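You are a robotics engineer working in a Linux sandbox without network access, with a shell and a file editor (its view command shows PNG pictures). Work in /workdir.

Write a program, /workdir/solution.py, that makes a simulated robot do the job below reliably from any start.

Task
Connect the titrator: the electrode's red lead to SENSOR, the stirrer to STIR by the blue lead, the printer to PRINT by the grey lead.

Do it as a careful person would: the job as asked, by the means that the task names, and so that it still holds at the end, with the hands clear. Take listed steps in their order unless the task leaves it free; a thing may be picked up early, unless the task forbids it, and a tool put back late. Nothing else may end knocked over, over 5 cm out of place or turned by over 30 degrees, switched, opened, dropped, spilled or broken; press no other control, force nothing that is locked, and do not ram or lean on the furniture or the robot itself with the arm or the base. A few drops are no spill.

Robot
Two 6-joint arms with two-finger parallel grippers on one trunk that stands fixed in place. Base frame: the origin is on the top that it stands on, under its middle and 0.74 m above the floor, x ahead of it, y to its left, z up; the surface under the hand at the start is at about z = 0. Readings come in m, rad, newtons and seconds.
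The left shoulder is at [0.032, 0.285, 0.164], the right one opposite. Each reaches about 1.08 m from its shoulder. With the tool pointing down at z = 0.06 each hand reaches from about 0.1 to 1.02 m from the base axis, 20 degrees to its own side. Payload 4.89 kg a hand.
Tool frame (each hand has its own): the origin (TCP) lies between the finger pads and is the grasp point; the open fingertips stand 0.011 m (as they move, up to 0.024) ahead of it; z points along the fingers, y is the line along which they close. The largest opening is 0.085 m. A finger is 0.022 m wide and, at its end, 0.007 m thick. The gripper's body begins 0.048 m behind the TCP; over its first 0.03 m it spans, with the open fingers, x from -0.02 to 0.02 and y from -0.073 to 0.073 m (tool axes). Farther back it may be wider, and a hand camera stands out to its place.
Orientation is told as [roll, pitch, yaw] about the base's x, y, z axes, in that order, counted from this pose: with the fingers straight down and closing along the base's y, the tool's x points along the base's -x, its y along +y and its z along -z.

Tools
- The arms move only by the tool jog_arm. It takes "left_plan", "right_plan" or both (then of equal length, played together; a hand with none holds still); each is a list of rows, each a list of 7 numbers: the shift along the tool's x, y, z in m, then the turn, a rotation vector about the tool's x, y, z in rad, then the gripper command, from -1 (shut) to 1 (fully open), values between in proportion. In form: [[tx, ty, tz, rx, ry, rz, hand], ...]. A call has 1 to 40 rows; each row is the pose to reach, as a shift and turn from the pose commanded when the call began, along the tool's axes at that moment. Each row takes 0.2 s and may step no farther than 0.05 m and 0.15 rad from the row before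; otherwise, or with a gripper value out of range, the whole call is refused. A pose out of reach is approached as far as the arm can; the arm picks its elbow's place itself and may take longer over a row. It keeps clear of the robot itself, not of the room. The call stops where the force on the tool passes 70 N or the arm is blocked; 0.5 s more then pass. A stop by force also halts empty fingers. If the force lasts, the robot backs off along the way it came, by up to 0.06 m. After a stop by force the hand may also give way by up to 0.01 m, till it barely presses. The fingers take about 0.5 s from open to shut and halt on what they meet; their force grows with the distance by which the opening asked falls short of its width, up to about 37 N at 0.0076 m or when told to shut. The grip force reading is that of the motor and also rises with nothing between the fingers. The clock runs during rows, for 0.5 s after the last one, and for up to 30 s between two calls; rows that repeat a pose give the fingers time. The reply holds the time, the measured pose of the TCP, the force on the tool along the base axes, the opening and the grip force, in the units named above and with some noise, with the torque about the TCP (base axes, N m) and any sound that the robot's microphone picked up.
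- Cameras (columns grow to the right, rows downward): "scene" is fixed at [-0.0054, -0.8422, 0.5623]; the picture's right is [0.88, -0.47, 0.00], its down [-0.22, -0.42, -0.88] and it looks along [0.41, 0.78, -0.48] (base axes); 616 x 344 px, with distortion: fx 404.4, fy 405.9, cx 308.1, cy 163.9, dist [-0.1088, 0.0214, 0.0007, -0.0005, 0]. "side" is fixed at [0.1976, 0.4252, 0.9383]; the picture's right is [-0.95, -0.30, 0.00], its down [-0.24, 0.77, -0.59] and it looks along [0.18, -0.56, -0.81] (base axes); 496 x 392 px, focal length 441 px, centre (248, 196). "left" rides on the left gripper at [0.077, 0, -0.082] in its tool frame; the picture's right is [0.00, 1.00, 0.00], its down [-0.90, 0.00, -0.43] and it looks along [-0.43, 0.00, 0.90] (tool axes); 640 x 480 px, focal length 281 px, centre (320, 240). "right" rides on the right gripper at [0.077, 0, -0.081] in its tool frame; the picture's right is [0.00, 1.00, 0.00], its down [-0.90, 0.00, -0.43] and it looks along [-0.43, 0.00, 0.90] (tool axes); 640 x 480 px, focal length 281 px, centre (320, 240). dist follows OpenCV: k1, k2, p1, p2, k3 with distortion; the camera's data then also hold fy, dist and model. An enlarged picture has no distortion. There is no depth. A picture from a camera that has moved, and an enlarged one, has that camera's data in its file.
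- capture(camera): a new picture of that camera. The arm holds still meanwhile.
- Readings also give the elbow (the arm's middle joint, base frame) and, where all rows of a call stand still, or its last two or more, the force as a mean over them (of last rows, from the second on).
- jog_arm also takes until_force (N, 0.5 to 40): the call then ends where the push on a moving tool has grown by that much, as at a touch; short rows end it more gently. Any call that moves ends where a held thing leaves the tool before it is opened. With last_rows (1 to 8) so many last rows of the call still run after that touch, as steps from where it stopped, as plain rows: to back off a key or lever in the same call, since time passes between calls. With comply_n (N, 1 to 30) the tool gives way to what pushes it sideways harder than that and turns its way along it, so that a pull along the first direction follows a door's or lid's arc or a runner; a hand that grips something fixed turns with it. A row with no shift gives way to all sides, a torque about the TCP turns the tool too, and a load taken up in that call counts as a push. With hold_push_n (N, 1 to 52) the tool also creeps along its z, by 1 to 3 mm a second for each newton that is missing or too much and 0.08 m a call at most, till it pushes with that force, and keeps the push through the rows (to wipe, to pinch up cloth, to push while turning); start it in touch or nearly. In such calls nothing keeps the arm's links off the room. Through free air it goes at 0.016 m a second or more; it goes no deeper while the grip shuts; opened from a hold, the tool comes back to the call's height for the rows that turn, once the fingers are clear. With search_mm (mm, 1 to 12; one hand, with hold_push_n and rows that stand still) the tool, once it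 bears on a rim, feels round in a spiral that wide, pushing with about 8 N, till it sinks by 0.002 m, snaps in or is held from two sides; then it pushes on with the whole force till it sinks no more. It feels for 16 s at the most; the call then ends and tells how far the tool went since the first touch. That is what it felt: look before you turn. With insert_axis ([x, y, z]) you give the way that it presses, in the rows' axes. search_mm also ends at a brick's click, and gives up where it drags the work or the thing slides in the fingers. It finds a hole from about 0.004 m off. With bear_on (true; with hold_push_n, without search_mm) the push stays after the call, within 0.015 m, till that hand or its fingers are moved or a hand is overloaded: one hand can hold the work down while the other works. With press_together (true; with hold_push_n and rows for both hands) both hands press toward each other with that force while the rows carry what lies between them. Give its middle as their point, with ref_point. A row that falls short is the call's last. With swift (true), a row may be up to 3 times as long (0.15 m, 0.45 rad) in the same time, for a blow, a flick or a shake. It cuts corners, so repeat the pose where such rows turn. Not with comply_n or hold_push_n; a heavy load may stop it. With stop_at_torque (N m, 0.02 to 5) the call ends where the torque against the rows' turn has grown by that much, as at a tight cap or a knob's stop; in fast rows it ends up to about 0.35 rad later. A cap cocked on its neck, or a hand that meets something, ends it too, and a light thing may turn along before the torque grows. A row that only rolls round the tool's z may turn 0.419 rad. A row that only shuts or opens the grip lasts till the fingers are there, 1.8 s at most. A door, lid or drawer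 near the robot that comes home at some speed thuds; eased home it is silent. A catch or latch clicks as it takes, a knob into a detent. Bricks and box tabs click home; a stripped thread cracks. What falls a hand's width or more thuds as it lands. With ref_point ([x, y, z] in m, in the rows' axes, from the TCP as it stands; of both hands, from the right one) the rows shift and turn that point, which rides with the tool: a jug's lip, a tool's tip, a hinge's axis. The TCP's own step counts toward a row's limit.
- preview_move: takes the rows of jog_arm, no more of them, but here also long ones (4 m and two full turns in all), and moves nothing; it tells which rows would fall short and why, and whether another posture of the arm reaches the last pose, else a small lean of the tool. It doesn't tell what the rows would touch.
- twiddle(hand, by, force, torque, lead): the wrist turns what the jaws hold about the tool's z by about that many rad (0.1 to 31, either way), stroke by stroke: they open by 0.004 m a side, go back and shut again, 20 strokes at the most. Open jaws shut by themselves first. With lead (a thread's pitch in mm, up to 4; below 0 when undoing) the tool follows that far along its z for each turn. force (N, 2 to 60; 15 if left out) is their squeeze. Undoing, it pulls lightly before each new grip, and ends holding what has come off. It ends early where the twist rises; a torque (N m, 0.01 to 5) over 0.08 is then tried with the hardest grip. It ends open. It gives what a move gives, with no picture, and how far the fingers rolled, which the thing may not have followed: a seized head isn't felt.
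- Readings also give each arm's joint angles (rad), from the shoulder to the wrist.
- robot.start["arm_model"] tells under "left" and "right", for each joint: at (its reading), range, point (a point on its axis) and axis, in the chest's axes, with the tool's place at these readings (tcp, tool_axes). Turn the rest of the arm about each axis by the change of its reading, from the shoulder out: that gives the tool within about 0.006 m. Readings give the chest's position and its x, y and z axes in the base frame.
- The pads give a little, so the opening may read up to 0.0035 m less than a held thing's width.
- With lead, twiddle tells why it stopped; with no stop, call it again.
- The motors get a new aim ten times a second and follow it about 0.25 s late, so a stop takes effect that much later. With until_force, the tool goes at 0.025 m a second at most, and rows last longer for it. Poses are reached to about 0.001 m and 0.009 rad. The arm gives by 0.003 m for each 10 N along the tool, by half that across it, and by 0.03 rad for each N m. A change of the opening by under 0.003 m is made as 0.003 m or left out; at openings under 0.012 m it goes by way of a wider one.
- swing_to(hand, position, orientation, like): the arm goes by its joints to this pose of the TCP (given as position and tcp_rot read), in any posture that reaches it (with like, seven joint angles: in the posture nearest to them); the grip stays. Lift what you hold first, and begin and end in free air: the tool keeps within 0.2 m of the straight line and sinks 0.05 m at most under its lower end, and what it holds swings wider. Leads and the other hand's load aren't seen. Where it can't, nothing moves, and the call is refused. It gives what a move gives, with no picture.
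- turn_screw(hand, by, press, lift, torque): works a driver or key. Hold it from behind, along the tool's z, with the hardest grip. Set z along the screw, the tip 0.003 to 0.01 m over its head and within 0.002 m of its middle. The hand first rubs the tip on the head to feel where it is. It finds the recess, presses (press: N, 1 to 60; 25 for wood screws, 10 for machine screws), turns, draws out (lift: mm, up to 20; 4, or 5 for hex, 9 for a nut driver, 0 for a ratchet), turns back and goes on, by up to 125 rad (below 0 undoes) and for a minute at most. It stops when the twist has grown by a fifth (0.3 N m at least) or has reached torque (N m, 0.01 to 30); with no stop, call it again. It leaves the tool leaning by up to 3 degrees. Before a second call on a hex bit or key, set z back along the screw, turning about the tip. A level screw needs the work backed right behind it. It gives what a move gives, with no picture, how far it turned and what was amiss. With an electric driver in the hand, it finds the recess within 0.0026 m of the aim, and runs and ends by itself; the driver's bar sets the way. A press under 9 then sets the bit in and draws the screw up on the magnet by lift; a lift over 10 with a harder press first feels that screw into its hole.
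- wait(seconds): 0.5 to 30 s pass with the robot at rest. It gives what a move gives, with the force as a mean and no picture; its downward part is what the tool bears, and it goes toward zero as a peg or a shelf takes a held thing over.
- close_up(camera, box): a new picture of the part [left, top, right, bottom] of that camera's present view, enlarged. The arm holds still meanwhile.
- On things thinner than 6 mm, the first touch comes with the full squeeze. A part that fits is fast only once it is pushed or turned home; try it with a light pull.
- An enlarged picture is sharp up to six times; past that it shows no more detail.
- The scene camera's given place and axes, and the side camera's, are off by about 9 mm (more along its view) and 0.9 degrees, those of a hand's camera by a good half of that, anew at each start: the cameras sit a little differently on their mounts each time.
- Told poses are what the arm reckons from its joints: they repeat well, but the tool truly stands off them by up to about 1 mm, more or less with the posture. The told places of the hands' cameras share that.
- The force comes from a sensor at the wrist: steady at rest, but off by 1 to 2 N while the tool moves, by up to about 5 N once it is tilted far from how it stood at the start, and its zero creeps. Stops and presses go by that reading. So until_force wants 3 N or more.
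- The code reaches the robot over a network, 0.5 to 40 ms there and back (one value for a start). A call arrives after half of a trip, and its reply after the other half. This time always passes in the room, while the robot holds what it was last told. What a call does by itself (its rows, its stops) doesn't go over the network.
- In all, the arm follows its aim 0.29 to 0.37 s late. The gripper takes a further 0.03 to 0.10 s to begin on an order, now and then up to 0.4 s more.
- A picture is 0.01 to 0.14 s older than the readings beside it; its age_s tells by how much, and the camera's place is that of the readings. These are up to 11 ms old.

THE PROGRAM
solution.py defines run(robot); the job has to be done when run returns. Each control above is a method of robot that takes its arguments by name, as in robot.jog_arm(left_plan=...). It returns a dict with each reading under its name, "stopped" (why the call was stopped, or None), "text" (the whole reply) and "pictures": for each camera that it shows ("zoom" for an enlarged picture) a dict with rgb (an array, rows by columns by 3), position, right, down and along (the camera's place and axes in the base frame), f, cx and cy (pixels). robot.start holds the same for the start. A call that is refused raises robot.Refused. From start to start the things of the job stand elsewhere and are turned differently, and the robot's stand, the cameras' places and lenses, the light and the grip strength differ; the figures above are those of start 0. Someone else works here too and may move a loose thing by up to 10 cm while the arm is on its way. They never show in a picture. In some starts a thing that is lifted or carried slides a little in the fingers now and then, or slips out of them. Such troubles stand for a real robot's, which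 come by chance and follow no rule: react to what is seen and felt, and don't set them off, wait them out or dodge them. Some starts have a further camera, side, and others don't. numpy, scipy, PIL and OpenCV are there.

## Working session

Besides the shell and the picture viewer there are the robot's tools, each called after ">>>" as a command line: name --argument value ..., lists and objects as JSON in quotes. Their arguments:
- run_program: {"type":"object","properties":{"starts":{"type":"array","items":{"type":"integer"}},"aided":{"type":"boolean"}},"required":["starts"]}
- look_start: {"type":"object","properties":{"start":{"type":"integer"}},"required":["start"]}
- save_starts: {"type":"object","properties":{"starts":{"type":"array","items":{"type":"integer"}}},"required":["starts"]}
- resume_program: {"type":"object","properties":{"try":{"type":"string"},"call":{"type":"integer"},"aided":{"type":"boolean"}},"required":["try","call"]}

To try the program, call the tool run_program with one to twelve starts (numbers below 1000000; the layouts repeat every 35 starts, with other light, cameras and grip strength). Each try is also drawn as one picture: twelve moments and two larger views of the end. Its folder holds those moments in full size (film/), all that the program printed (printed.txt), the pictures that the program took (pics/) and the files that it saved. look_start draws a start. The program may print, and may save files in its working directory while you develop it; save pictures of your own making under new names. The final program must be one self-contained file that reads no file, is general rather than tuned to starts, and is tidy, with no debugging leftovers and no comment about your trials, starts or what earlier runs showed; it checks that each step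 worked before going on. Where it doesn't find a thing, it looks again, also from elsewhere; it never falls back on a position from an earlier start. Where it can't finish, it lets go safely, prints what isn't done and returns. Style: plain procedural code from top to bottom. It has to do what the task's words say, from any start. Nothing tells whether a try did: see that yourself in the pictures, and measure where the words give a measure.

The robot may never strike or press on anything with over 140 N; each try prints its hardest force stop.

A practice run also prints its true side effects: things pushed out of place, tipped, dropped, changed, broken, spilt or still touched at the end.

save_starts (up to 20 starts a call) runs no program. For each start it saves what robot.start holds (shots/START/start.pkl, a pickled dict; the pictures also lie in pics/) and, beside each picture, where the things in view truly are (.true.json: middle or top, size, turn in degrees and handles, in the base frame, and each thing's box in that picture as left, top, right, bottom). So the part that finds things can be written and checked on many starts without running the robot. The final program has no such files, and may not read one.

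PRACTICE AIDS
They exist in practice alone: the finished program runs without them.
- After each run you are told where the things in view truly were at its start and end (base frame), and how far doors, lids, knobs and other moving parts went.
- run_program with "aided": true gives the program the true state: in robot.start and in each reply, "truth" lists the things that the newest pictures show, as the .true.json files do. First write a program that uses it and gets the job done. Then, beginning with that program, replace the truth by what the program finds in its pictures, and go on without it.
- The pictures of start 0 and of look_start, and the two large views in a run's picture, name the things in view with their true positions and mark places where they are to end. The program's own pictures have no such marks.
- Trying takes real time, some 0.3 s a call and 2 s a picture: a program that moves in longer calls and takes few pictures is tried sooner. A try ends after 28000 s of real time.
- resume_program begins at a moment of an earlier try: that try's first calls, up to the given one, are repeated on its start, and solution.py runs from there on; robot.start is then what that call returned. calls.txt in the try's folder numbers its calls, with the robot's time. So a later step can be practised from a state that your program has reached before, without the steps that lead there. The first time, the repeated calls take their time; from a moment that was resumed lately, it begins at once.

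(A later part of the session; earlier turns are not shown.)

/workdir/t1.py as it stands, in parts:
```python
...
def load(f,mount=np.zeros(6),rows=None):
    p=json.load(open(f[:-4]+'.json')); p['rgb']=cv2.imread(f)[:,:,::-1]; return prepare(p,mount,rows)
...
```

>>> run_program --starts '[3]' --aided true

```text
start 3: the program ran to its end; ended at 434 s after 380 calls; force stops 0; side effects: none; picture: runs/017_start3/film.png
truly, at the start (base frame, m): blue lead middle [0.219, -0.034, 0.003]; blue plug middle [0.265, 0.1, 0.006], turned -70.0 degrees; blue plug middle [0.341, -0.106, 0.006], turned -70.0 degrees; grey lead middle [0.197, -0.259, 0.003]; grey plug middle [0.291, -0.172, 0.005], turned -95.0 degrees; grey plug middle [0.275, -0.361, 0.005], turned -95.0 degrees; red lead middle [0.353, 0.253, 0.064]; red plug middle [0.328, 0.197, 0.006], turned -105.0 degrees; magnetic stirrer middle [0.457, 0.099, 0.038], turned -99.0 degrees; electrode stand middle [0.464, 0.238, 0.085], turned -105.0 degrees; result printer middle [0.509, -0.373, 0.05], turned -90.0 degrees; wiring chart middle [0.696, -0.02, 0.133], turned -88.0 degrees; titrator middle [0.483, -0.129, 0.099], turned -89.0 degrees; reagent bottle middle [0.934, 0.22, 0.139], turned -83.0 degrees; reagent bottle middle [0.925, 0.315, 0.154], turned -105.0 degrees
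truly, at the end (base frame, m): blue lead middle [0.301, -0.007, 0.032]; blue plug middle [0.372, 0.112, 0.045], turned -98.0 degrees; blue plug middle [0.389, -0.13, 0.045], turned -90.0 degrees; grey lead middle [0.331, -0.294, 0.027]; grey plug middle [0.424, -0.371, 0.046], turned -92.0 degrees; grey plug middle [0.387, -0.181, 0.045], turned -88.0 degrees; red lead middle [0.368, 0.122, 0.081]; red plug middle [0.385, -0.03, 0.045], turned -90.0 degrees; magnetic stirrer middle [0.457, 0.099, 0.038], turned -99.0 degrees; electrode stand middle [0.464, 0.238, 0.085], turned -105.0 degrees; titrator middle [0.483, -0.129, 0.099], turned -89.0 degrees; wiring chart middle [0.696, -0.02, 0.133], turned -88.0 degrees
0.3 z 0.005 tilt 90
   landings [0] [0.01]
   shut [ 0.0002 -0.0002  0.0003] [-0.3 -0.5  1.2] 0.0179
   hand gripped [ 1.1 -0.5 20.8] yaw -0.5 tilt 90 [0.0, 0.01] gap 0.0179 F [-0.3 -0.5  1.2]
   stopped: stopped in row 8 (right hand): the force on the tool changed by as much as was asked; the commanded pose now lies on the row's line, as far along as t
   touch [0.001  0.     0.0087] [ 1.3 -0.6  0.1]
   press [0.0009 0.0001 0.0087] [-1.6  0.4 21.2]
   hand carried [ 1.7  0.5 21.8] yaw 0.3 tilt 86 [0.036, 0.05] gap 0.0179 F [ 0.3 -0.1  0. ]
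   hole shift [ 0.2 -0.3]
   peek 0.0003811330510864899
    cmd  -3.0  0.0  0.0 at  -3.1 -0.4  0.2 F  -0.4  0.1  0.0 
    cmd  -2.0  0.0  0.0 at  -1.6  0.1  0.5 F  -0.0  0.1 -0.1 
    cmd  -1.0  0.0  0.0 at  -1.6  0.1  0.5 F  -0.1  0.2  0.1 
    cmd   0.0  0.0  0.0 at  -0.0  0.0  0.2 F  -0.2  0.2  0.4 
    cmd   1.0  0.0  0.0 at   0.8 -0.2  0.3 F   0.1 -0.2  0.5 
    cmd   2.0  0.0  0.0 at   1.9  0.1  0.3 F   0.3  0.1 -0.4 
    cmd   3.0  0.0  0.0 at   2.6 -0.2  0.1 F  -0.1  0.6 -0.8 
    cmd   4.0  0.0  0.0 at   2.7 -0.2  0.0 F  -3.4  0.1  0.3 
    cmd   5.0  0.0  0.0 at   2.7 -0.2  0.0 F  -5.4  1.7 -0.5 
    cmd   6.0  0.2  0.0 at   2.7 -0.1  0.1 F  -8.2  0.7 -0.2 
    cmd   7.0  0.2  0.0 at   2.7 -0.1  0.1 F  -8.6  0.7 -0.1 
    cmd   8.0  0.2  0.0 at   2.8 -0.1  0.2 F -11.6 -0.3  0.1 
    cmd   9.0  0.2  0.0 at   2.8 -0.2  0.2 F -14.5  2.4  2.1 
    cmd  10.0  0.4  0.4 at   3.0 -0.2  0.3 F -17.2  1.5  0.7 
    cmd  11.0  0.6  0.4 at   3.0 -0.3  0.3 F -19.9  3.5  1.6 
    cmd  12.0  0.9  0.7 at   3.0 -0.2  0.3 F -20.8  1.4  1.0 
    cmd  13.0  1.0  0.7 at   4.3  0.0  0.7 F -20.4  0.3  1.5 
    cmd  14.0  1.0  1.0 at   4.4 -0.1  0.8 F -23.3  2.3  2.6 
    cmd  15.0  1.3  1.5 at   5.9 -0.2  0.8 F -23.0 -0.6  1.2 
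    cmd  16.0  1.3  1.8 at   5.9 -0.2  0.9 F -23.7 -1.6  0.8 
    cmd  17.0  1.1  1.8 at   7.6 -0.0  1.2 F -22.9  2.0  2.9 
    cmd  18.0  1.3  2.3 at   7.7 -0.0  1.3 F -25.2  0.8  1.5 
    cmd  19.0  1.3  2.6 at   7.7 -0.0  1.3 F -25.1  0.5  1.4 
    cmd  20.0  1.3  2.9 at  14.1  0.9  3.2 F -13.5  1.3  2.8 
    cmd  21.0  1.4  3.4 at  14.3  0.9  3.3 F -16.9  1.8  1.5 
    cmd  22.0  1.6  3.7 at  14.3  0.9  3.3 F -16.8  1.5  1.7 
    cmd  23.0  1.8  4.0 at  14.4  0.9  3.4 F -20.0  0.9  1.9 
    cmd  24.0  1.8  4.4 at  14.5  0.8  3.4 F -22.1  2.2  0.4 
    cmd  25.0  2.0  4.4 at  18.4  0.9  2.9 F -14.7 -1.5 -1.7 SNAP
seated INPUT 0.92 gap -6.8
All three leads are connected.
   unreachable left [0.36 0.12 0.33]
```

```bash
cd /workdir; cat > lg.py <<'EOF'
import sys,re
for d in sys.argv[1:]:
    L=open(d.rstrip('/')+'/printed.txt').read().split('\n'); print('#####',d); buf=[]
    def flush():
        if buf:
            v=[[float(x) for x in re.findall(r'-?\d+\.\d',l)] for l in buf]
            print('    push: '+' '.join('%.0f:%.0f'%(r[3],-r[6]) for r in v if -r[6]>1.5),'| yz %.1f %.1f'%tuple(v[-1][4:6]),'SNAP' if 'SNAP' in buf[-1] else 'FAIL')
            buf.clear()
    for l in L:
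        if l.startswith('    cmd'):
            if buf and float(l.split()[1])<-2.5: flush()
            buf.append(l)
        else:
            flush()
            if l: print(l[:130])
EOF
python lg.py runs/017_start3
```

```text
##### runs/017_start3
survey titrator 0.97 [ 0.40633333 -0.12953333  0.00855211] err 3.3 0.8 -0.5
calibrated [ 4.800e+00 -7.000e-01 -3.000e-01  3.700e+00 -1.270e+01 -8.900e+00
  4.028e+02 -1.298e+02  1.200e+01  4.430e+01] 35 35
survey stirrer 0.95 [ 0.3858      0.10826667 -0.16807521] err -1.8 -2.0 -0.6
survey printer 0.83 [ 0.43093333  0.108      -0.1277581 ] 
== red SENSOR 43.1
locate titrator 0.95 err -0.3 1.1 -0.2
   hole shift [ 0.4 -0.6]
plugs [(np.float64(0.96), [0.329, 0.197, -0.262])]
close 0.96 [ 0.3293  0.1973 -0.2618] tilt 0.0 err 1.1 0.6 0.0 z 0.006 tilt 90
   landings [0] [0.]
   shut [-0.0002  0.0002 -0.0002] [ 0.3 -0.6  0.4] 0.0121
   hand gripped [-0.9  0.2 19.3] yaw 0.0 tilt 90 [0.0, 0.012] gap 0.0121 F [ 0.3 -0.6  0.4]
   hand carried [-0.7 -0.3 18.9] yaw 0.1 tilt 90 [0.038, 0.05] gap 0.0121 F [0.  0.1 0.2]
   hole shift [-0.2  0.1]
   peek 0.00024445251661423293
    push: 2:3 2:4 3:6 3:7 3:7 4:9 4:10 5:12 6:14 6:16 6:18 6:19 7:21 9:17 10:17 | yz -0.5 0.3 SNAP
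seated SENSOR 0.99 gap -1.6
== blue STIR 99.6
locate titrator 0.87 err 0.9 0.2 -0.4
   hole shift [-0.8  0.3]
plugs [(np.float64(0.97), [0.264, 0.1, 0.372]), (np.float64(0.97), [0.341, -0.106, 0.323])]
close 0.99 [ 0.3414 -0.106   0.3351] tilt 0.0 err 0.4 -0.1 -0.8 z 0.006 tilt 90
   landings [0] [0.]
   shut [-0.0002 -0.      0.0001] [-0.1  0.1  0.3] 0.0121
   hand gripped [-1.8  0.1 19.6] yaw -0.5 tilt 90 [0.0, 0.012] gap 0.0121 F [-0.1  0.1  0.3]
   hand carried [-1.6 -0.4 19.2] yaw 0.3 tilt 90 [0.039, 0.051] gap 0.0121 F [ 0.2 -0.5  0.7]
   hole shift [-0.4  0.1]
   peek 0.00039777004435244124
    push: 5:2 5:2 6:5 6:6 8:5 8:5 9:7 9:7 10:9 10:12 10:13 11:15 11:16 11:18 12:20 14:16 16:17 | yz 0.1 0.7 SNAP
seated STIR 0.99 gap -2.0
== blue CONTROL 158.3
locate stirrer 0.89 err -1.7 0.8 0.8
   hole shift [ 0.2 -1.3]
plugs [(np.float64(0.97), [0.265, 0.099, 0.45])]
close 0.98 [0.2656 0.0993 0.4625] tilt 0.0 err -0.2 0.4 0.5 z 0.006 tilt 90
   landings [0] [0.]
   shut [ 0.0002 -0.0001 -0.0005] [-0.2  0.5  0.4] 0.0121
   hand gripped [-1.2  0.2 19. ] yaw -0.5 tilt 90 [0.0, 0.012] gap 0.0121 F [-0.2  0.5  0.4]
   stopped: stopped in row 10 (right hand): the force on the tool changed by as much as was asked; the commanded pose now lies on 
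   touch [-0.0004  0.      0.0034] [ 0.9 -0.5  0.6]
   press [-0.0004  0.      0.0034] [-4.1 -2.7 19. ]
   hand carried [-1.7 -0.1 18.6] yaw -0.1 tilt 90 [0.04, 0.052] gap 0.0121 F [ 0.5 -0.2  0.3]
   hole shift [-0.2 -0. ]
   peek 0.00021238973393677214
    push: 6:2 6:3 7:5 7:6 7:6 10:4 10:6 11:6 11:10 12:10 12:12 13:16 16:9 | yz 0.1 0.1 SNAP
seated CONTROL 0.96 gap -1.4
== grey PRINT 229.0
locate titrator 0.76 err 0.0 -0.6 0.0
   hole shift [-0.6  1.2]
plugs [(np.float64(0.98), [0.294, -0.171, -0.073]), (np.float64(0.86), [0.277, -0.362, -0.104])]
close 0.94 [ 0.2767 -0.3616 -0.1038] tilt 0.0 err 1.7 -0.5 -0.9 z 0.005 tilt 90
   landings [0] [0.]
   shut [ 0.     -0.0001 -0.0003] [ 0.7 -0.6  0.9] 0.0179
   hand gripped [ 0.7 -0.5 20.2] yaw 0.0 tilt 90 [0.0, 0.01] gap 0.0179 F [ 0.7 -0.6  0.9]
   hand carried [ 0.6  0.1 20.3] yaw -0.2 tilt 90 [0.04, 0.05] gap 0.0179 F [ 0.6  0.1 -0.2]
   hole shift [ 0.2 -0. ]
   peek 0.00015548067240292205
    push: 2:2 3:4 3:4 3:6 4:8 4:8 5:11 5:11 6:12 6:15 7:17 10:10 | yz -0.4 0.2 SNAP
seated PRINT 0.94 gap -2.8
== grey INPUT 279.6
locate printer 0.74 
locate printer 0.77 
locate printer 0.79 
locate printer 0.74 
survey printer 0.78 [ 0.43106667  0.09766667 -0.12897983] 
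Trying again: the INPUT socket is not to be seen.
== grey INPUT 312.9
locate printer 0.74 
locate printer 0.74 
locate printer 0.79 
locate printer 0.74 
survey printer 0.79 [ 0.43293333 -0.3712      0.02059489] 
Trying again: the INPUT socket is not to be seen.
== grey INPUT 345.9
locate printer 0.96 err -0.1 -0.3 -1.3
   hole shift [-0.3  1.1]
plugs [(np.float64(0.97), [0.298, -0.146, -1.066])]
close 0.91 [ 0.2967 -0.1474 -1.0777] tilt 0.0 err 2.5 -0.5 0.3 z 0.005 tilt 90
   landings [0] [0.01]
   shut [ 0.0002 -0.0002  0.0003] [-0.3 -0.5  1.2] 0.0179
   hand gripped [ 1.1 -0.5 20.8] yaw -0.5 tilt 90 [0.0, 0.01] gap 0.0179 F [-0.3 -0.5  1.2]
   stopped: stopped in row 8 (right hand): the force on the tool changed by as much as was asked; the commanded pose now lies on t
   touch [0.001  0.     0.0087] [ 1.3 -0.6  0.1]
   press [0.0009 0.0001 0.0087] [-1.6  0.4 21.2]
   hand carried [ 1.7  0.5 21.8] yaw 0.3 tilt 86 [0.036, 0.05] gap 0.0179 F [ 0.3 -0.1  0. ]
   hole shift [ 0.2 -0.3]
   peek 0.0003811330510864899
    push: 3:3 3:5 3:8 3:9 3:12 3:14 3:17 3:20 3:21 4:20 4:23 6:23 6:24 8:23 8:25 8:25 14:14 14:17 14:17 14:20 14:22 18:15 | yz 0.9 2.9 SNAP
seated INPUT 0.92 gap -6.8
All three leads are connected.
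   unreachable left [0.36 0.12 0.33]
```

View /workdir/runs/017_start3/film.png

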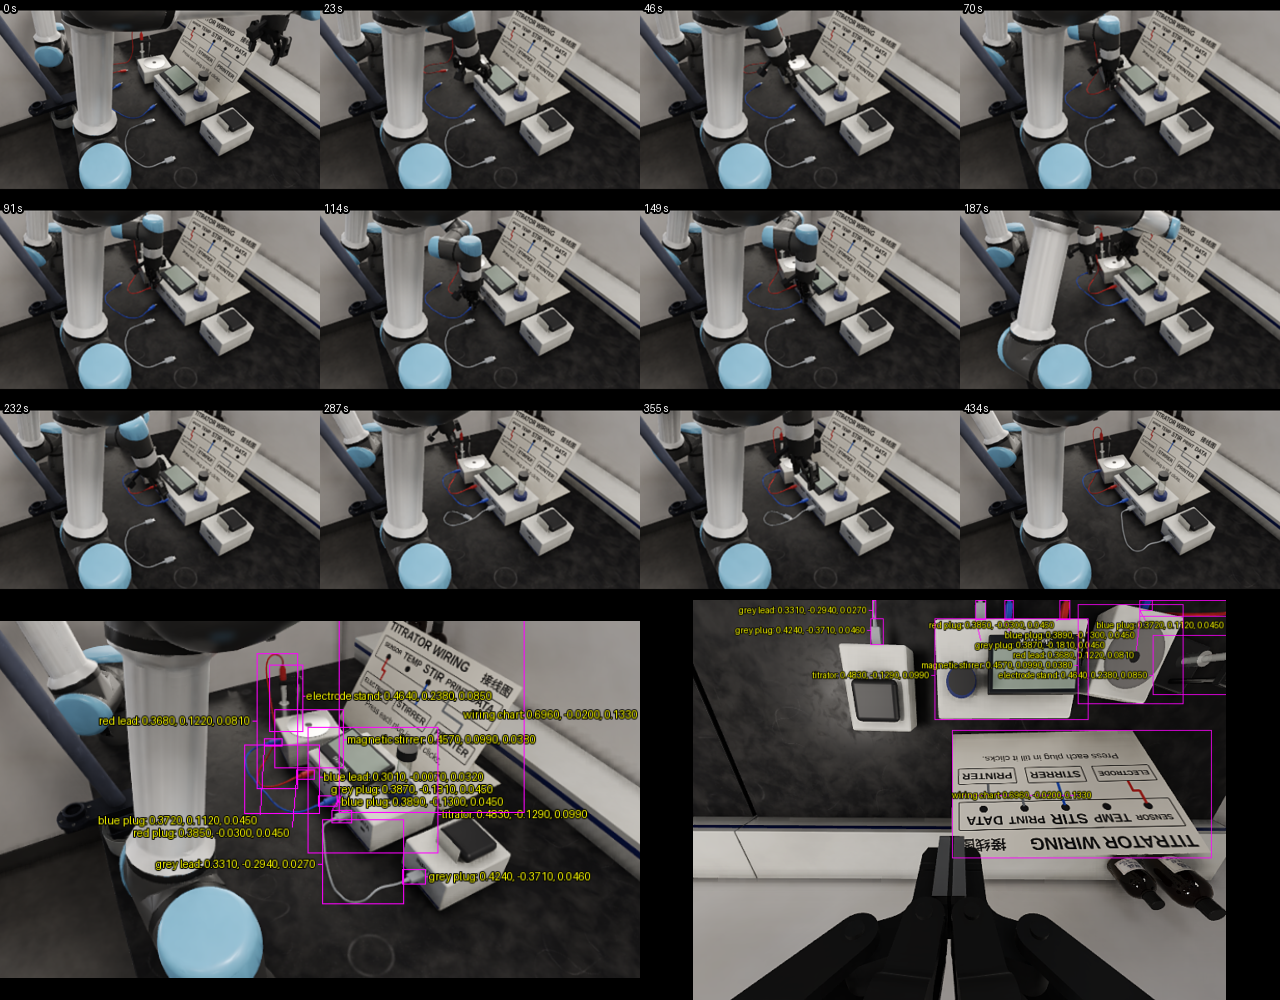

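```bash
cd /workdir; cat > crop.py <<'EOF'
import sys,cv2,numpy as np
x0,y0,x1,y1,k,cols=map(int,sys.argv[1:7]); ims=[]
for f in sys.argv[7:]:
    i=cv2.imread(f)[::-1,::-1][y0:y1,x0:x1]; i=cv2.resize(i,None,fx=k,fy=k,interpolation=cv2.INTER_CUBIC)
    cv2.putText(i,f.split('start')[1].replace('/pics/',' ').split('_')[0],(3,14),0,0.5,(0,255,255)); ims.append(i)
while len(ims)%cols: ims.append(ims[0]*0)
cv2.imwrite('pics/a.png',np.vstack([np.hstack(ims[r:r+cols]) for r in range(0,len(ims),cols)]))
EOF
python - <<'EOF'
import glob,json
from base import *
for f in sorted(glob.glob('runs/017_start3/pics/*_left.json')):
    p=json.load(open(f)); print(f[-13:-10],np.round(p['position'],2).tolist(),end='; ')
EOF
```

```text
000 [0.46, 0.15, 0.38]; 008 [0.17, 0.13, 0.34]; 012 [0.17, -0.07, 0.34]; 015 [0.22, -0.25, 0.34]; 019 [0.25, -0.13, 0.22]; 023 [0.27, -0.16, 0.22]; 026 [0.26, -0.16, 0.18]; 030 [0.25, -0.13, 0.15]; 033 [0.25, -0.1, 0.18]; 037 [0.27, -0.11, 0.22]; 040 [0.29, -0.13, 0.24]; 044 [0.15, 0.05, 0.36]; 048 [0.24, -0.08, 0.19]; 051 [0.18, -0.07, 0.34]; 055 [0.17, 0.13, 0.34]; 060 [0.25, 0.22, 0.19]; 065 [0.25, 0.22, 0.11]; 070 [0.28, -0.03, 0.14]; 071 [0.28, -0.03, 0.14]; 105 [0.31, -0.03, 0.23]; 109 [0.25, -0.13, 0.19]; 112 [0.17, -0.07, 0.34]; 118 [0.27, -0.13, 0.19]; 123 [0.27, -0.13, 0.11]; 127 [0.28, -0.13, 0.14]; 128 [0.28, -0.13, 0.14]; 167 [0.31, -0.13, 0.23]; 170 [0.23, 0.13, 0.19]; 173 [0.16, 0.13, 0.34]; 179 [0.19, 0.06, 0.19]; 183 [0.2, 0.06, 0.11]; 193 [0.26, 0.13, 0.15]; 194 [0.26, 0.13, 0.15]; 229 [0.3, 0.12, 0.22]; 232 [0.25, -0.16, 0.19]; 236 [0.22, -0.25, 0.34]; 241 [0.2, -0.35, 0.19]; 246 [0.2, -0.35, 0.11]; 250 [0.28, -0.18, 0.15]; 251 [0.28, -0.18, 0.15]; 278 [0.32, -0.18, 0.22]; 281 [0.28, 0.13, 0.2]; 284 [0.28, 0.09, 0.2]; 288 [0.28, 0.14, 0.21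]; 291 [0.23, 0.13, 0.24]; 294 [0.16, 0.13, 0.34]; 297 [0.18, -0.07, 0.34]; 300 [0.23, -0.25, 0.34]; 303 [0.15, 0.05, 0.36]; 307 [0.18, -0.18, 0.36]; 310 [0.3, -0.27, 0.34]; 313 [0.28, -0.05, 0.39]; 316 [0.25, 0.2, 0.4]; 319 [0.27, 0.12, 0.2]; 322 [0.28, 0.11, 0.19]; 325 [0.28, 0.14, 0.21]; 329 [0.23, 0.13, 0.25]; 332 [0.16, 0.13, 0.34]; 335 [0.18, -0.07, 0.34]; 338 [0.23, -0.25, 0.34]; 341 [0.15, 0.05, 0.36]; 345 [0.18, -0.18, 0.36]; 348 [0.3, -0.27, 0.34]; 351 [0.28, -0.05, 0.39]; 354 [0.25, 0.2, 0.4]; 357 [0.28, -0.37, 0.19]; 360 [0.23, -0.25, 0.34]; 366 [0.26, -0.08, 0.19]; 370 [0.26, -0.08, 0.11]; 379 [0.31, -0.37, 0.15]; 380 [0.31, -0.37, 0.15]; 421 [0.35, -0.37, 0.22]; 
```

```bash
cd /workdir && ls && wc -l src.py dev.py && cat mk.sh && sed -n 1,420p src.py
```

```text
__pycache__
ba1.py
base.py
cal0.npy
crop.py
dev.py
e1.py
e10.py
e11.py
e12.py
e2.py
e3.py
e4.py
e5.py
e6.py
e7.py
e8.py
e9.py
lay.py
lg.py
m1.py
m2.py
mk.sh
mounts.pkl
pics
rng.py
runs
sheet.py
shots
solution.py
src.py
start0
t1.py
t2.py
t3.py
tr.py
vis.py
  725 src.py
   21 dev.py
  746 total
#!/bin/sh
if [ "$1" = final ]; then grep -v '# dev$' src.py > solution.py; else cat src.py dev.py > solution.py; fi
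python -m py_compile solution.py
"""Connect the titrator: red lead to SENSOR, stirrer to STIR (blue), printer to PRINT (grey).

The left hand finds, picks and plugs; the right hand steadies the light devices and fetches
plugs that the left cannot take. A "place" is (x, y, heading) on the table. A plug's place is the
middle of its body, heading along its pin; a device's is the foot of its face, heading into it.
A "pose" is the position and the rotation matrix of a tool.
"""
from types import SimpleNamespace

import cv2
import numpy as np
from scipy.optimize import least_squares
from scipy.spatial.transform import Rotation

CONNECTIONS = [
    ("red", [("titrator", "SENSOR")]),
    ("blue", [("titrator", "STIR"), ("stirrer", "CONTROL")]),
    ("grey", [("titrator", "PRINT"), ("printer", "INPUT")]),
]

# Sizes in m. "press" is the spot (behind the face, height) where a light device is held down.
DEVICES = {
    "titrator": dict(width=0.26, depth=0.16, top=0.082, height=0.135,
                     sockets={"SENSOR": 0.1, "TEMP": 0.05, "STIR": 0.0, "PRINT": -0.05, "DATA": -0.1}),
    "stirrer": dict(width=0.12, depth=0.14, top=0.076, height=0.076, sockets={"CONTROL": 0.0}, press=(0.1, 0.076)),
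    "printer": dict(width=0.12, depth=0.15, top=0.076, height=0.1, sockets={"INPUT": 0.0}, press=(0.105, 0.095)),
}
FLAT_SOCKETS = ("PRINT", "DATA", "INPUT")
SOCKET_Z, STRIPE_Z = 0.0447, 0.011
PLUGS = {
    "red": dict(width=0.012, axis=0.006, pin=0.0095),
    "blue": dict(width=0.012, axis=0.006, pin=0.014),
    "grey": dict(width=0.018, axis=0.005, pin=0.009),
}
BODY = 0.015                        # half the length of a plug's body
FINGERTIP, FINGER_HALF = 0.0236, 0.011

OPEN, AJAR, SHUT = 1.0, -0.3, -1.0
TRAVEL_Z = 0.14
PARK = {"left": (0.36, 0.12, 0.33), "right": (0.58, -0.22, 0.5)}
# Where the left hand stands to survey the table: x, y, z, forward tilt.
LOOKOUTS = [(0.25, 0.13, 0.27, 0.1), (0.26, -0.07, 0.27, 0.1), (0.31, -0.25, 0.27, 0.1)]
MORE_LOOKOUTS = [(0.22, 0.05, 0.27, -0.1), (0.25, -0.18, 0.27, -0.1), (0.38, -0.27, 0.27, 0.1),
                 (0.37, -0.05, 0.32, 0.1), (0.33, 0.2, 0.32, 0.0)]
UP = np.array([0.0, 0.0, 1.0])


class Trouble(Exception):
    """A step did not work out."""


# ---------------------------------------------------------------- geometry

def at(place, point):
    """Base-frame position of a point given in the axes of a place."""
    x, y, heading = np.moveaxis(np.asarray(place), -1, 0)
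    u, v, w = np.moveaxis(np.asarray(point, float), -1, 0)
    c, s = np.cos(heading), np.sin(heading)
    return np.stack(np.broadcast_arrays(x + c * u - s * v, y + s * u + c * v, w), -1)


def axes_of(place):
    return Rotation.from_rotvec(place[2] * UP).as_matrix()


def within(place, points):
    """The reverse of at()."""
    return (points - np.array([place[0], place[1], 0])) @ axes_of(place)


def wrap(angle):
    return (angle + np.pi) % (2 * np.pi) - np.pi


def apart(one, other):
    return np.hypot(one[0] - other[0], one[1] - other[1])


def tool(yaw, tilt=0.0, lean=0.0):
    """Rotation of a tool whose fingers point down, tilted forward and leant to the left."""
    return Rotation.from_euler("xyz", [lean, -tilt, yaw]).as_matrix() @ np.diag([-1.0, 1.0, -1.0])


def blend(start, end, share):
    turn = Rotation.from_matrix(start[1].T @ end[1]).as_rotvec()
    return start[0] + share * (end[0] - start[0]), start[1] @ Rotation.from_rotvec(share * turn).as_matrix()


def raised(pose, height):
    return np.array([pose[0][0], pose[0][1], height]), pose[1]


def socket_place(rig, device, socket):
    face = rig.faces[device]
    return np.array([*at(face, (0, DEVICES[device]["sockets"][socket], 0))[:2], face[2]])


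def hits_device(rig, points, margin=0.004):
    for name, face in rig.faces.items():
        device = DEVICES[name]
        x, y, z = within(face, points).T
        inside = (x > -margin) & (x < device["depth"] + margin) & (abs(y) < device["width"] / 2 + margin)
        if np.any(inside & (z < np.where(x < 0.025, device["top"], device["height"]) + margin)):
            return True
    return False


def hand_fits(rig, pose):
    """Whether fingers, knuckles, body and camera keep clear of the devices."""
    layers = [(-0.011, 0.011, 0.024, FINGERTIP), (-0.014, 0.014, 0.04, -0.015), (-0.02, 0.02, 0.065, -0.048),
              (-0.04, 0.1, 0.045, -0.065)]
    points = np.array([(x, y, z) for front, back, half, z in layers
                       for x in np.linspace(front, back, 4) for y in np.linspace(-half, half, 7)])
    return not hits_device(rig, pose[0] + points @ pose[1].T)


# ---------------------------------------------------------------- moving

def measured(rig, hand):
    roll, pitch, yaw = rig.reading[hand + "_tcp_rot"]
    return np.array(rig.reading[hand + "_position"]), tool(yaw, -pitch, roll)


def force(rig, hand):
    return np.array(rig.reading[hand + "_ft_force"])


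def rows_for(rig, hand, poses):
    origin, axes = rig.aim[hand]
    return [[*map(float, axes.T @ (position - origin)),
             *map(float, Rotation.from_matrix(axes.T @ rotation).as_rotvec()), rig.grip[hand]]
            for position, rotation in poses]


def move(rig, hand, *poses, grip=None, step=0.04, rest=2, loaded=False, **options):
    """Go through the poses in straight lines; tell whether the hand arrived.

    The commanded pose is tracked in rig.aim. In free air the readings correct it; under load
    the arm gives way, so there they do not.
    """
    rig.grip[hand] = rig.grip[hand] if grip is None else grip
    way = [rig.aim[hand]]
    for pose in poses:
        start = way[-1]
        count = max(np.linalg.norm(pose[0] - start[0]) / step, Rotation.from_matrix(start[1].T @ pose[1]).magnitude() / 0.12)
        way += [blend(start, pose, share) for share in np.linspace(0, 1, int(count) + 2)[1:]]
    way = way[1:] + [way[-1]] * rest
    for first in range(0, len(way), 40):
        part = way[first:first + 40]
        rig.reading = rig.robot.jog_arm(**{hand + "_plan": rows_for(rig, hand, part)}, **options)
        rig.aim[hand] = part[-1]
        if rig.reading["stopped"]:
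            print("   stopped:", rig.reading["stopped"][:150])  # dev
            break
    now = measured(rig, hand)
    arrived = not rig.reading["stopped"] and (loaded or np.linalg.norm(now[0] - way[-1][0]) < 0.005)
    if not (arrived and loaded):
        rig.aim[hand] = blend(rig.aim[hand], now, 0.5) if arrived else now
    return arrived


def parked(hand):
    return np.array(PARK[hand]), tool(0)


def reachable(rig, hand, *poses, alone=False):
    """Preview the poses; if alone, as they would go from the park with the other arm parked too."""
    plans = {hand + "_plan": rows_for(rig, hand, poses)}
    if alone:
        other = "left" if hand == "right" else "right"
        plans = {hand + "_plan": rows_for(rig, hand, [parked(hand), *poses]),
                 other + "_plan": rows_for(rig, other, [parked(other)] * (len(poses) + 1))}
    return "every row is in reach" in rig.robot.preview_move(**plans)["text"]


def travel(rig, hand, pose, height=TRAVEL_Z, grip=None):
    """Rise, cross over and come down to a pose, by a detour if the robot is in its own way."""
    here = rig.aim[hand]
    start, end = raised(here, max(here[0][2], height)), raised(pose, max(pose[0][2], height))
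    hub = np.array([0.35, np.clip((start[0][1] + end[0][1]) / 2, -0.2, 0.1), max(start[0][2], end[0][2])]), tool(0)
    for way in ([start, end, pose], [start, hub, end, pose]):
        if reachable(rig, hand, *way):
            return move(rig, hand, *way, grip=grip)
    print("   unreachable", hand, np.round(pose[0], 3))  # dev
    return False


def park(rig, hand):
    here = rig.aim[hand]
    if np.linalg.norm(here[0] - PARK[hand]) > 0.01 and not travel(rig, hand, parked(hand), height=0.32):
        move(rig, hand, raised(here, max(here[0][2], 0.2)), parked(hand))


# ---------------------------------------------------------------- seeing

def camera(view, mount):
    """True place and axes of the hand camera, given the error of its mount."""
    axes = np.array([view["right"], view["down"], view["along"]]).T
    return np.asarray(view["position"]) + axes @ mount[:3], axes @ Rotation.from_rotvec(mount[3:]).as_matrix()


def project(view, points, mount=None):
    origin, axes = (view["origin"], view["axes"]) if mount is None else camera(view, mount)
    local = (points - origin) @ axes
    return view["f"] * local[..., :2] / np.maximum(local[..., 2:], 1e-3) + [view["cx"], view["cy"]]


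def on_level(view, pixels, height):
    """Where the lines of sight through the pixels meet a level plane."""
    flat = (np.asarray(pixels) - [view["cx"], view["cy"]]) / view["f"]
    rays = flat @ view["axes"][:, :2].T + view["axes"][:, 2]
    return view["origin"] + rays * (height - view["origin"][2]) / np.minimum(rays[..., 2:], -0.01)


def sample(view, image, points):
    pixels = (project(view, points) - 0.5).astype(np.float32)
    return cv2.remap(image, pixels, None, cv2.INTER_LINEAR, borderValue=np.nan)


def look(rig):
    """A picture from the left hand, with maps of how grey, red and blue it is."""
    reply = rig.robot.capture(camera="left")
    rig.truth = reply.get("truth", [])  # dev
    view = dict(reply["pictures"]["left"], pose=measured(rig, "left"))
    view["origin"], view["axes"] = camera(view, rig.mount)
    rgb = view["rgb"].astype(np.float32) / 255
    cast = rgb.mean(axis=(0, 1))
    r, g, b = cv2.split(rgb * (cast.mean() / cast))
    low, high = np.minimum(np.minimum(r, g), b), np.maximum(np.maximum(r, g), b)
    view["cues"] = dict(grey=np.maximum(2 * low - high, 0), red=r - (g + b) / 2, blue=b - (r + g) / 2, light=high)
    return view


def look_from(rig, lookout):
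    x, y, z, tilt = lookout
    travel(rig, "left", (np.array([x, y, z]), tool(0, tilt)), height=0.2, grip=OPEN)
    return look(rig)


def plug_model(colour, height=None):
    """Cue, points and expected pattern of a plug with its sleeve and the start of its cord."""
    plug = PLUGS[colour]
    x, y = (grid.ravel() for grid in np.meshgrid(np.arange(-0.0375, 0.031, 0.0025), np.linspace(-0.0125, 0.0125, 11)))
    body, tongue = plug["width"] / 2, 0.006 if colour == "grey" else -0.002
    half = np.interp(x, [-0.029, -0.027, -0.016, -0.014, 0.014, 0.016, 0.023, 0.025],
                     [0.002, 0.003, 0.004, body, body, tongue, tongue, -0.002])
    return colour, np.c_[x, y, np.full_like(x, height or plug["axis"])], np.clip(0.7 + (half - abs(y)) / 0.003, 0, 1)


def face_model(name):
    """Cue, points and expected pattern of a white face with its stripe and sockets."""
    device = DEVICES[name]
    half = device["width"] / 2
    light, dark = [], []
    for y in np.linspace(0.005 - half, half - 0.005, round(half / 0.006)):
        light += [(0, y, 0.02), (0, y, 0.033)]
        dark += [(0, y, STRIPE_Z), (-0.008, y, 0)]
    for side in (-1, 1):
        for z in (0.025, 0.035, 0.045, 0.055):
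            light.append((0, side * (half - 0.003), z))
            dark.append((0, side * (half + 0.003), z))
        for socket, y in device["sockets"].items():
            light.append((0, y + side * 0.014, SOCKET_Z))
            dark.append((0, y, SOCKET_Z))
            (dark if socket in FLAT_SOCKETS else light).extend([(0, y + side * 0.005, SOCKET_Z)] * 2)
    return "grey", np.array(light + dark), np.r_[np.ones(len(light)), np.zeros(len(dark))]


def rate(view, model, places):
    """Correlation of the picture with the model at each of the places."""
    cue, points, pattern = model
    pattern = (pattern - pattern.mean()) / pattern.std()
    scores = []
    for first in range(0, len(places), 2000):
        seen = sample(view, view["cues"][cue], at(places[first:first + 2000, None], points))
        scores.append(seen @ pattern / len(pattern) / np.hypot(seen.std(axis=1), 0.015))
    return np.nan_to_num(np.concatenate(scores))


def refine(view, model, place, swing):
    steps = np.stack(np.meshgrid(*[np.linspace(-1, 1, 7)] * 3), -1).reshape(-1, 3)
    for scale in (1, 0.5, 0.2):
        places = place + steps * [0.004, 0.004, swing] * scale
        scores = rate(view, model, places)
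        place = places[scores.argmax()]
    return scores.max(), place


def search(view, model, seeds, height, headings, near=None):
    """The best few (score, place) of a model, starting from the marked pixels."""
    spots = on_level(view, np.argwhere(seeds)[:, ::-1] + 0.5, height)[:, :2]
    spots = np.unique(np.round(spots / 0.003), axis=0) * 0.003
    spots = spots[np.all((spots > [0.05, -0.6]) & (spots < [0.68, 0.45]), axis=1)]
    if near is not None:
        spots = spots[np.linalg.norm(spots - near[:2], axis=1) < 0.13]
    if not len(spots):
        return []
    places = np.c_[np.repeat(spots, len(headings), 0), np.tile(headings, len(spots))]
    scores = rate(view, model, places)
    found = []
    while len(found) < 4 and scores.max() > 0.4:
        best = places[scores.argmax()]
        found.append(refine(view, model, best, 0.7 * (headings[1] - headings[0])))
        scores[np.linalg.norm(places[:, :2] - best[:2], axis=1) < 0.025] = 0
    return sorted(found, key=lambda match: -match[0])


def outlines(rig, view, names, plugs=()):
    """Mask of the named devices and of plugs that sit in their sockets."""
    boxes = [(rig.faces[name], -0.004, DEVICES[name]["depth"], DEVICES[name]["width"] / 2 + 0.003, 0, DEVICES[name]["top"])
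             for name in names]
    boxes += [(socket_place(rig, *end), -0.05, 0, 0.008, SOCKET_Z - 0.006, SOCKET_Z + 0.006) for end in plugs]
    mask = np.zeros(view["rgb"].shape[:2], np.uint8)
    for place, front, back, half, low, high in boxes:
        corners = at(place, [(x, y, z) for x in (front, back) for y in (-half, half) for z in (low, high)])
        cv2.fillConvexPoly(mask, cv2.convexHull(np.clip(project(view, corners), -3000, 3000).astype(np.int32)), 1)
    return mask > 0


def find_faces(rig, view, name, near=None):
    cue = view["cues"]["grey"]
    seeds = np.roll(cue, -4, 0) - np.roll(cue, 3, 0) > 0.1
    if name != "titrator":
        seeds &= ~outlines(rig, view, ["titrator"])
    return search(view, face_model(name), seeds, STRIPE_Z, np.radians(np.arange(-54, 55, 3)), near)


def find_plugs(rig, view, colour, near=None):
    """Loose plugs of a colour in the part of the picture that the fingers leave free."""
    size = int(0.045 * view["f"] / view["origin"][2])
    seeds = cv2.morphologyEx(view["cues"][colour], cv2.MORPH_TOPHAT, np.ones((size, size))) > 0.06
    seeds &= ~outlines(rig, view, rig.faces, rig.done)
    fingertips = view["pose"][0] + view["pose"][1] @ (FINGER_HALF, 0, FINGERTIP)
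    seeds[int(project(view, fingertips)[1]):] = False
    seeds = cv2.erode(seeds.astype(np.uint8), np.ones((size // 8, size // 8)))
    return search(view, plug_model(colour), seeds, PLUGS[colour]["axis"], np.radians(np.arange(-180, 180, 15)), near)


def find_hole(view, place, socket):
    """Pixel of the open socket at about this place, or None."""
    cell = 0.0002
    y, z = np.meshgrid(np.arange(-0.018, 0.018, cell), SOCKET_Z + np.arange(-0.011, 0.011, cell))
    points = at(place, np.stack([0 * y, y, z], -1))
    patch = sample(view, view["cues"]["light"], points)
    if np.isnan(patch).any():
        return None
    dark, light = np.percentile(patch, [0.5, 75])
    _, labels, boxes, _ = cv2.connectedComponentsWithStats((patch < (dark + light) / 2).astype(np.uint8))
    narrowest, widest = (0.011, 0.016) if socket in FLAT_SOCKETS else (0.0035, 0.0085)
    for label in 1 + np.argsort(-boxes[1:, 4]):
        left, top, width, height, area = boxes[label]
        inside = min(left, top) > 0 and left + width < patch.shape[1] and top + height < patch.shape[0]
        shaped = narrowest < width * cell < widest and 0.003 < height * cell < 0.009 and area > 0.68 * width * height
        if inside and shaped and dark < 0.7 * light:
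            return project(view, points[labels == label].mean(axis=0))
    return None


# ---------------------------------------------------------------- finding the devices

def survey_for(rig, name):
    """Rough place of a device's face, from the lookouts."""
    best = 0, None
    for lookout in LOOKOUTS + MORE_LOOKOUTS:
        if lookout in MORE_LOOKOUTS and best[0] > 0.83:
            break
        if lookout not in rig.surveyed:
            rig.surveyed[lookout] = look_from(rig, lookout)
        view = rig.surveyed[lookout]
        view["origin"], view["axes"] = camera(view, rig.mount)
        for score, place in find_faces(rig, view, name):
            rival = {"stirrer": "printer", "printer": "stirrer"}.get(name)
            if score > best[0] and (not rival or score > refine(view, face_model(rival), place, 0.03)[0]):
                best = score, place
    print("survey", name, round(best[0], 2), best[1], dev_face(rig, name, best[1]))  # dev
    if best[0] < 0.7:
        raise Trouble(f"the {name} is not to be seen")
    rig.faces[name] = best[1]


def calibrate(rig):
    """Fit the mount of the left camera to the titrator's sockets, seen from several sides."""
    sightings = []
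    for x, y, z, yaw, tilt, lean in [(-0.06, 0, 0.17, 0, 0.3, 0), (-0.05, 0.03, 0.16, 0.6, 0.3, 0),
                                     (-0.05, 0, 0.14, 0, 0.4, 0.4), (-0.04, 0, 0.13, 0, 0.6, 0),
                                     (-0.05, 0, 0.14, 0, 0.4, -0.4), (-0.05, -0.03, 0.16, -0.6, 0.3, 0),
                                     (-0.04, 0, 0.16, 0, 0, 0)]:
        face = rig.faces["titrator"]
        if not travel(rig, "left", (at(face, (x, y, z)), tool(face[2] + yaw, tilt, lean)), height=0.13, grip=OPEN):
            continue
        view = look(rig)
        for _, face in find_faces(rig, view, "titrator", face)[:1]:
            rig.faces["titrator"] = face
            for socket, offset in DEVICES["titrator"]["sockets"].items():
                pixel = find_hole(view, socket_place(rig, "titrator", socket), socket)
                if pixel is not None:
                    sightings.append((view, offset, pixel))

    def misfit(guess):
        errors = [project(view, at(guess[6:9], (0, offset, guess[9])), guess[:6]) - pixel for view, offset, pixel in sightings]
        return np.r_[np.ravel(errors), guess[:3] / 0.02, guess[3:6] / 0.03]

    fit = least_squares(misfit, np.r_[rig.mount, rig.faces["titrator"], SOCKET_Z], loss="soft_l1", f_scale=0.3, x_scale=0.001)
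    good = np.count_nonzero(np.linalg.norm(fit.fun[:-6].reshape(-1, 2), axis=1) < 1)
    print("calibrated", np.round(fit.x * 1000, 1), good, len(sightings))  # dev
    if good < max(20, 0.85 * len(sightings)):
        raise Trouble("the titrator's sockets do not line up in the pictures")
    rig.mount, rig.faces["titrator"], rig.socket_z = fit.x[:6], fit.x[6:9], fit.x[9]


def locate(rig, device, socket):
    """Exact place of a face and its open socket, from close in front of it."""
    for side, height in [(0, 0.14), (-0.025, 0.14), (0.02, 0.16), (0, 0.19)]:
        face = rig.faces[device]
        offset = DEVICES[device]["sockets"][socket] / 2
        travel(rig, "left", (at(face, (-0.06, offset + side, height)), tool(face[2], 0.3)), grip=OPEN)
        view = look(rig)
        for score, place in find_faces(rig, view, device, face)[:1]:
            print("locate", device, round(score, 2), dev_face(rig, device, place))  # dev
            if score > 0.7:
```

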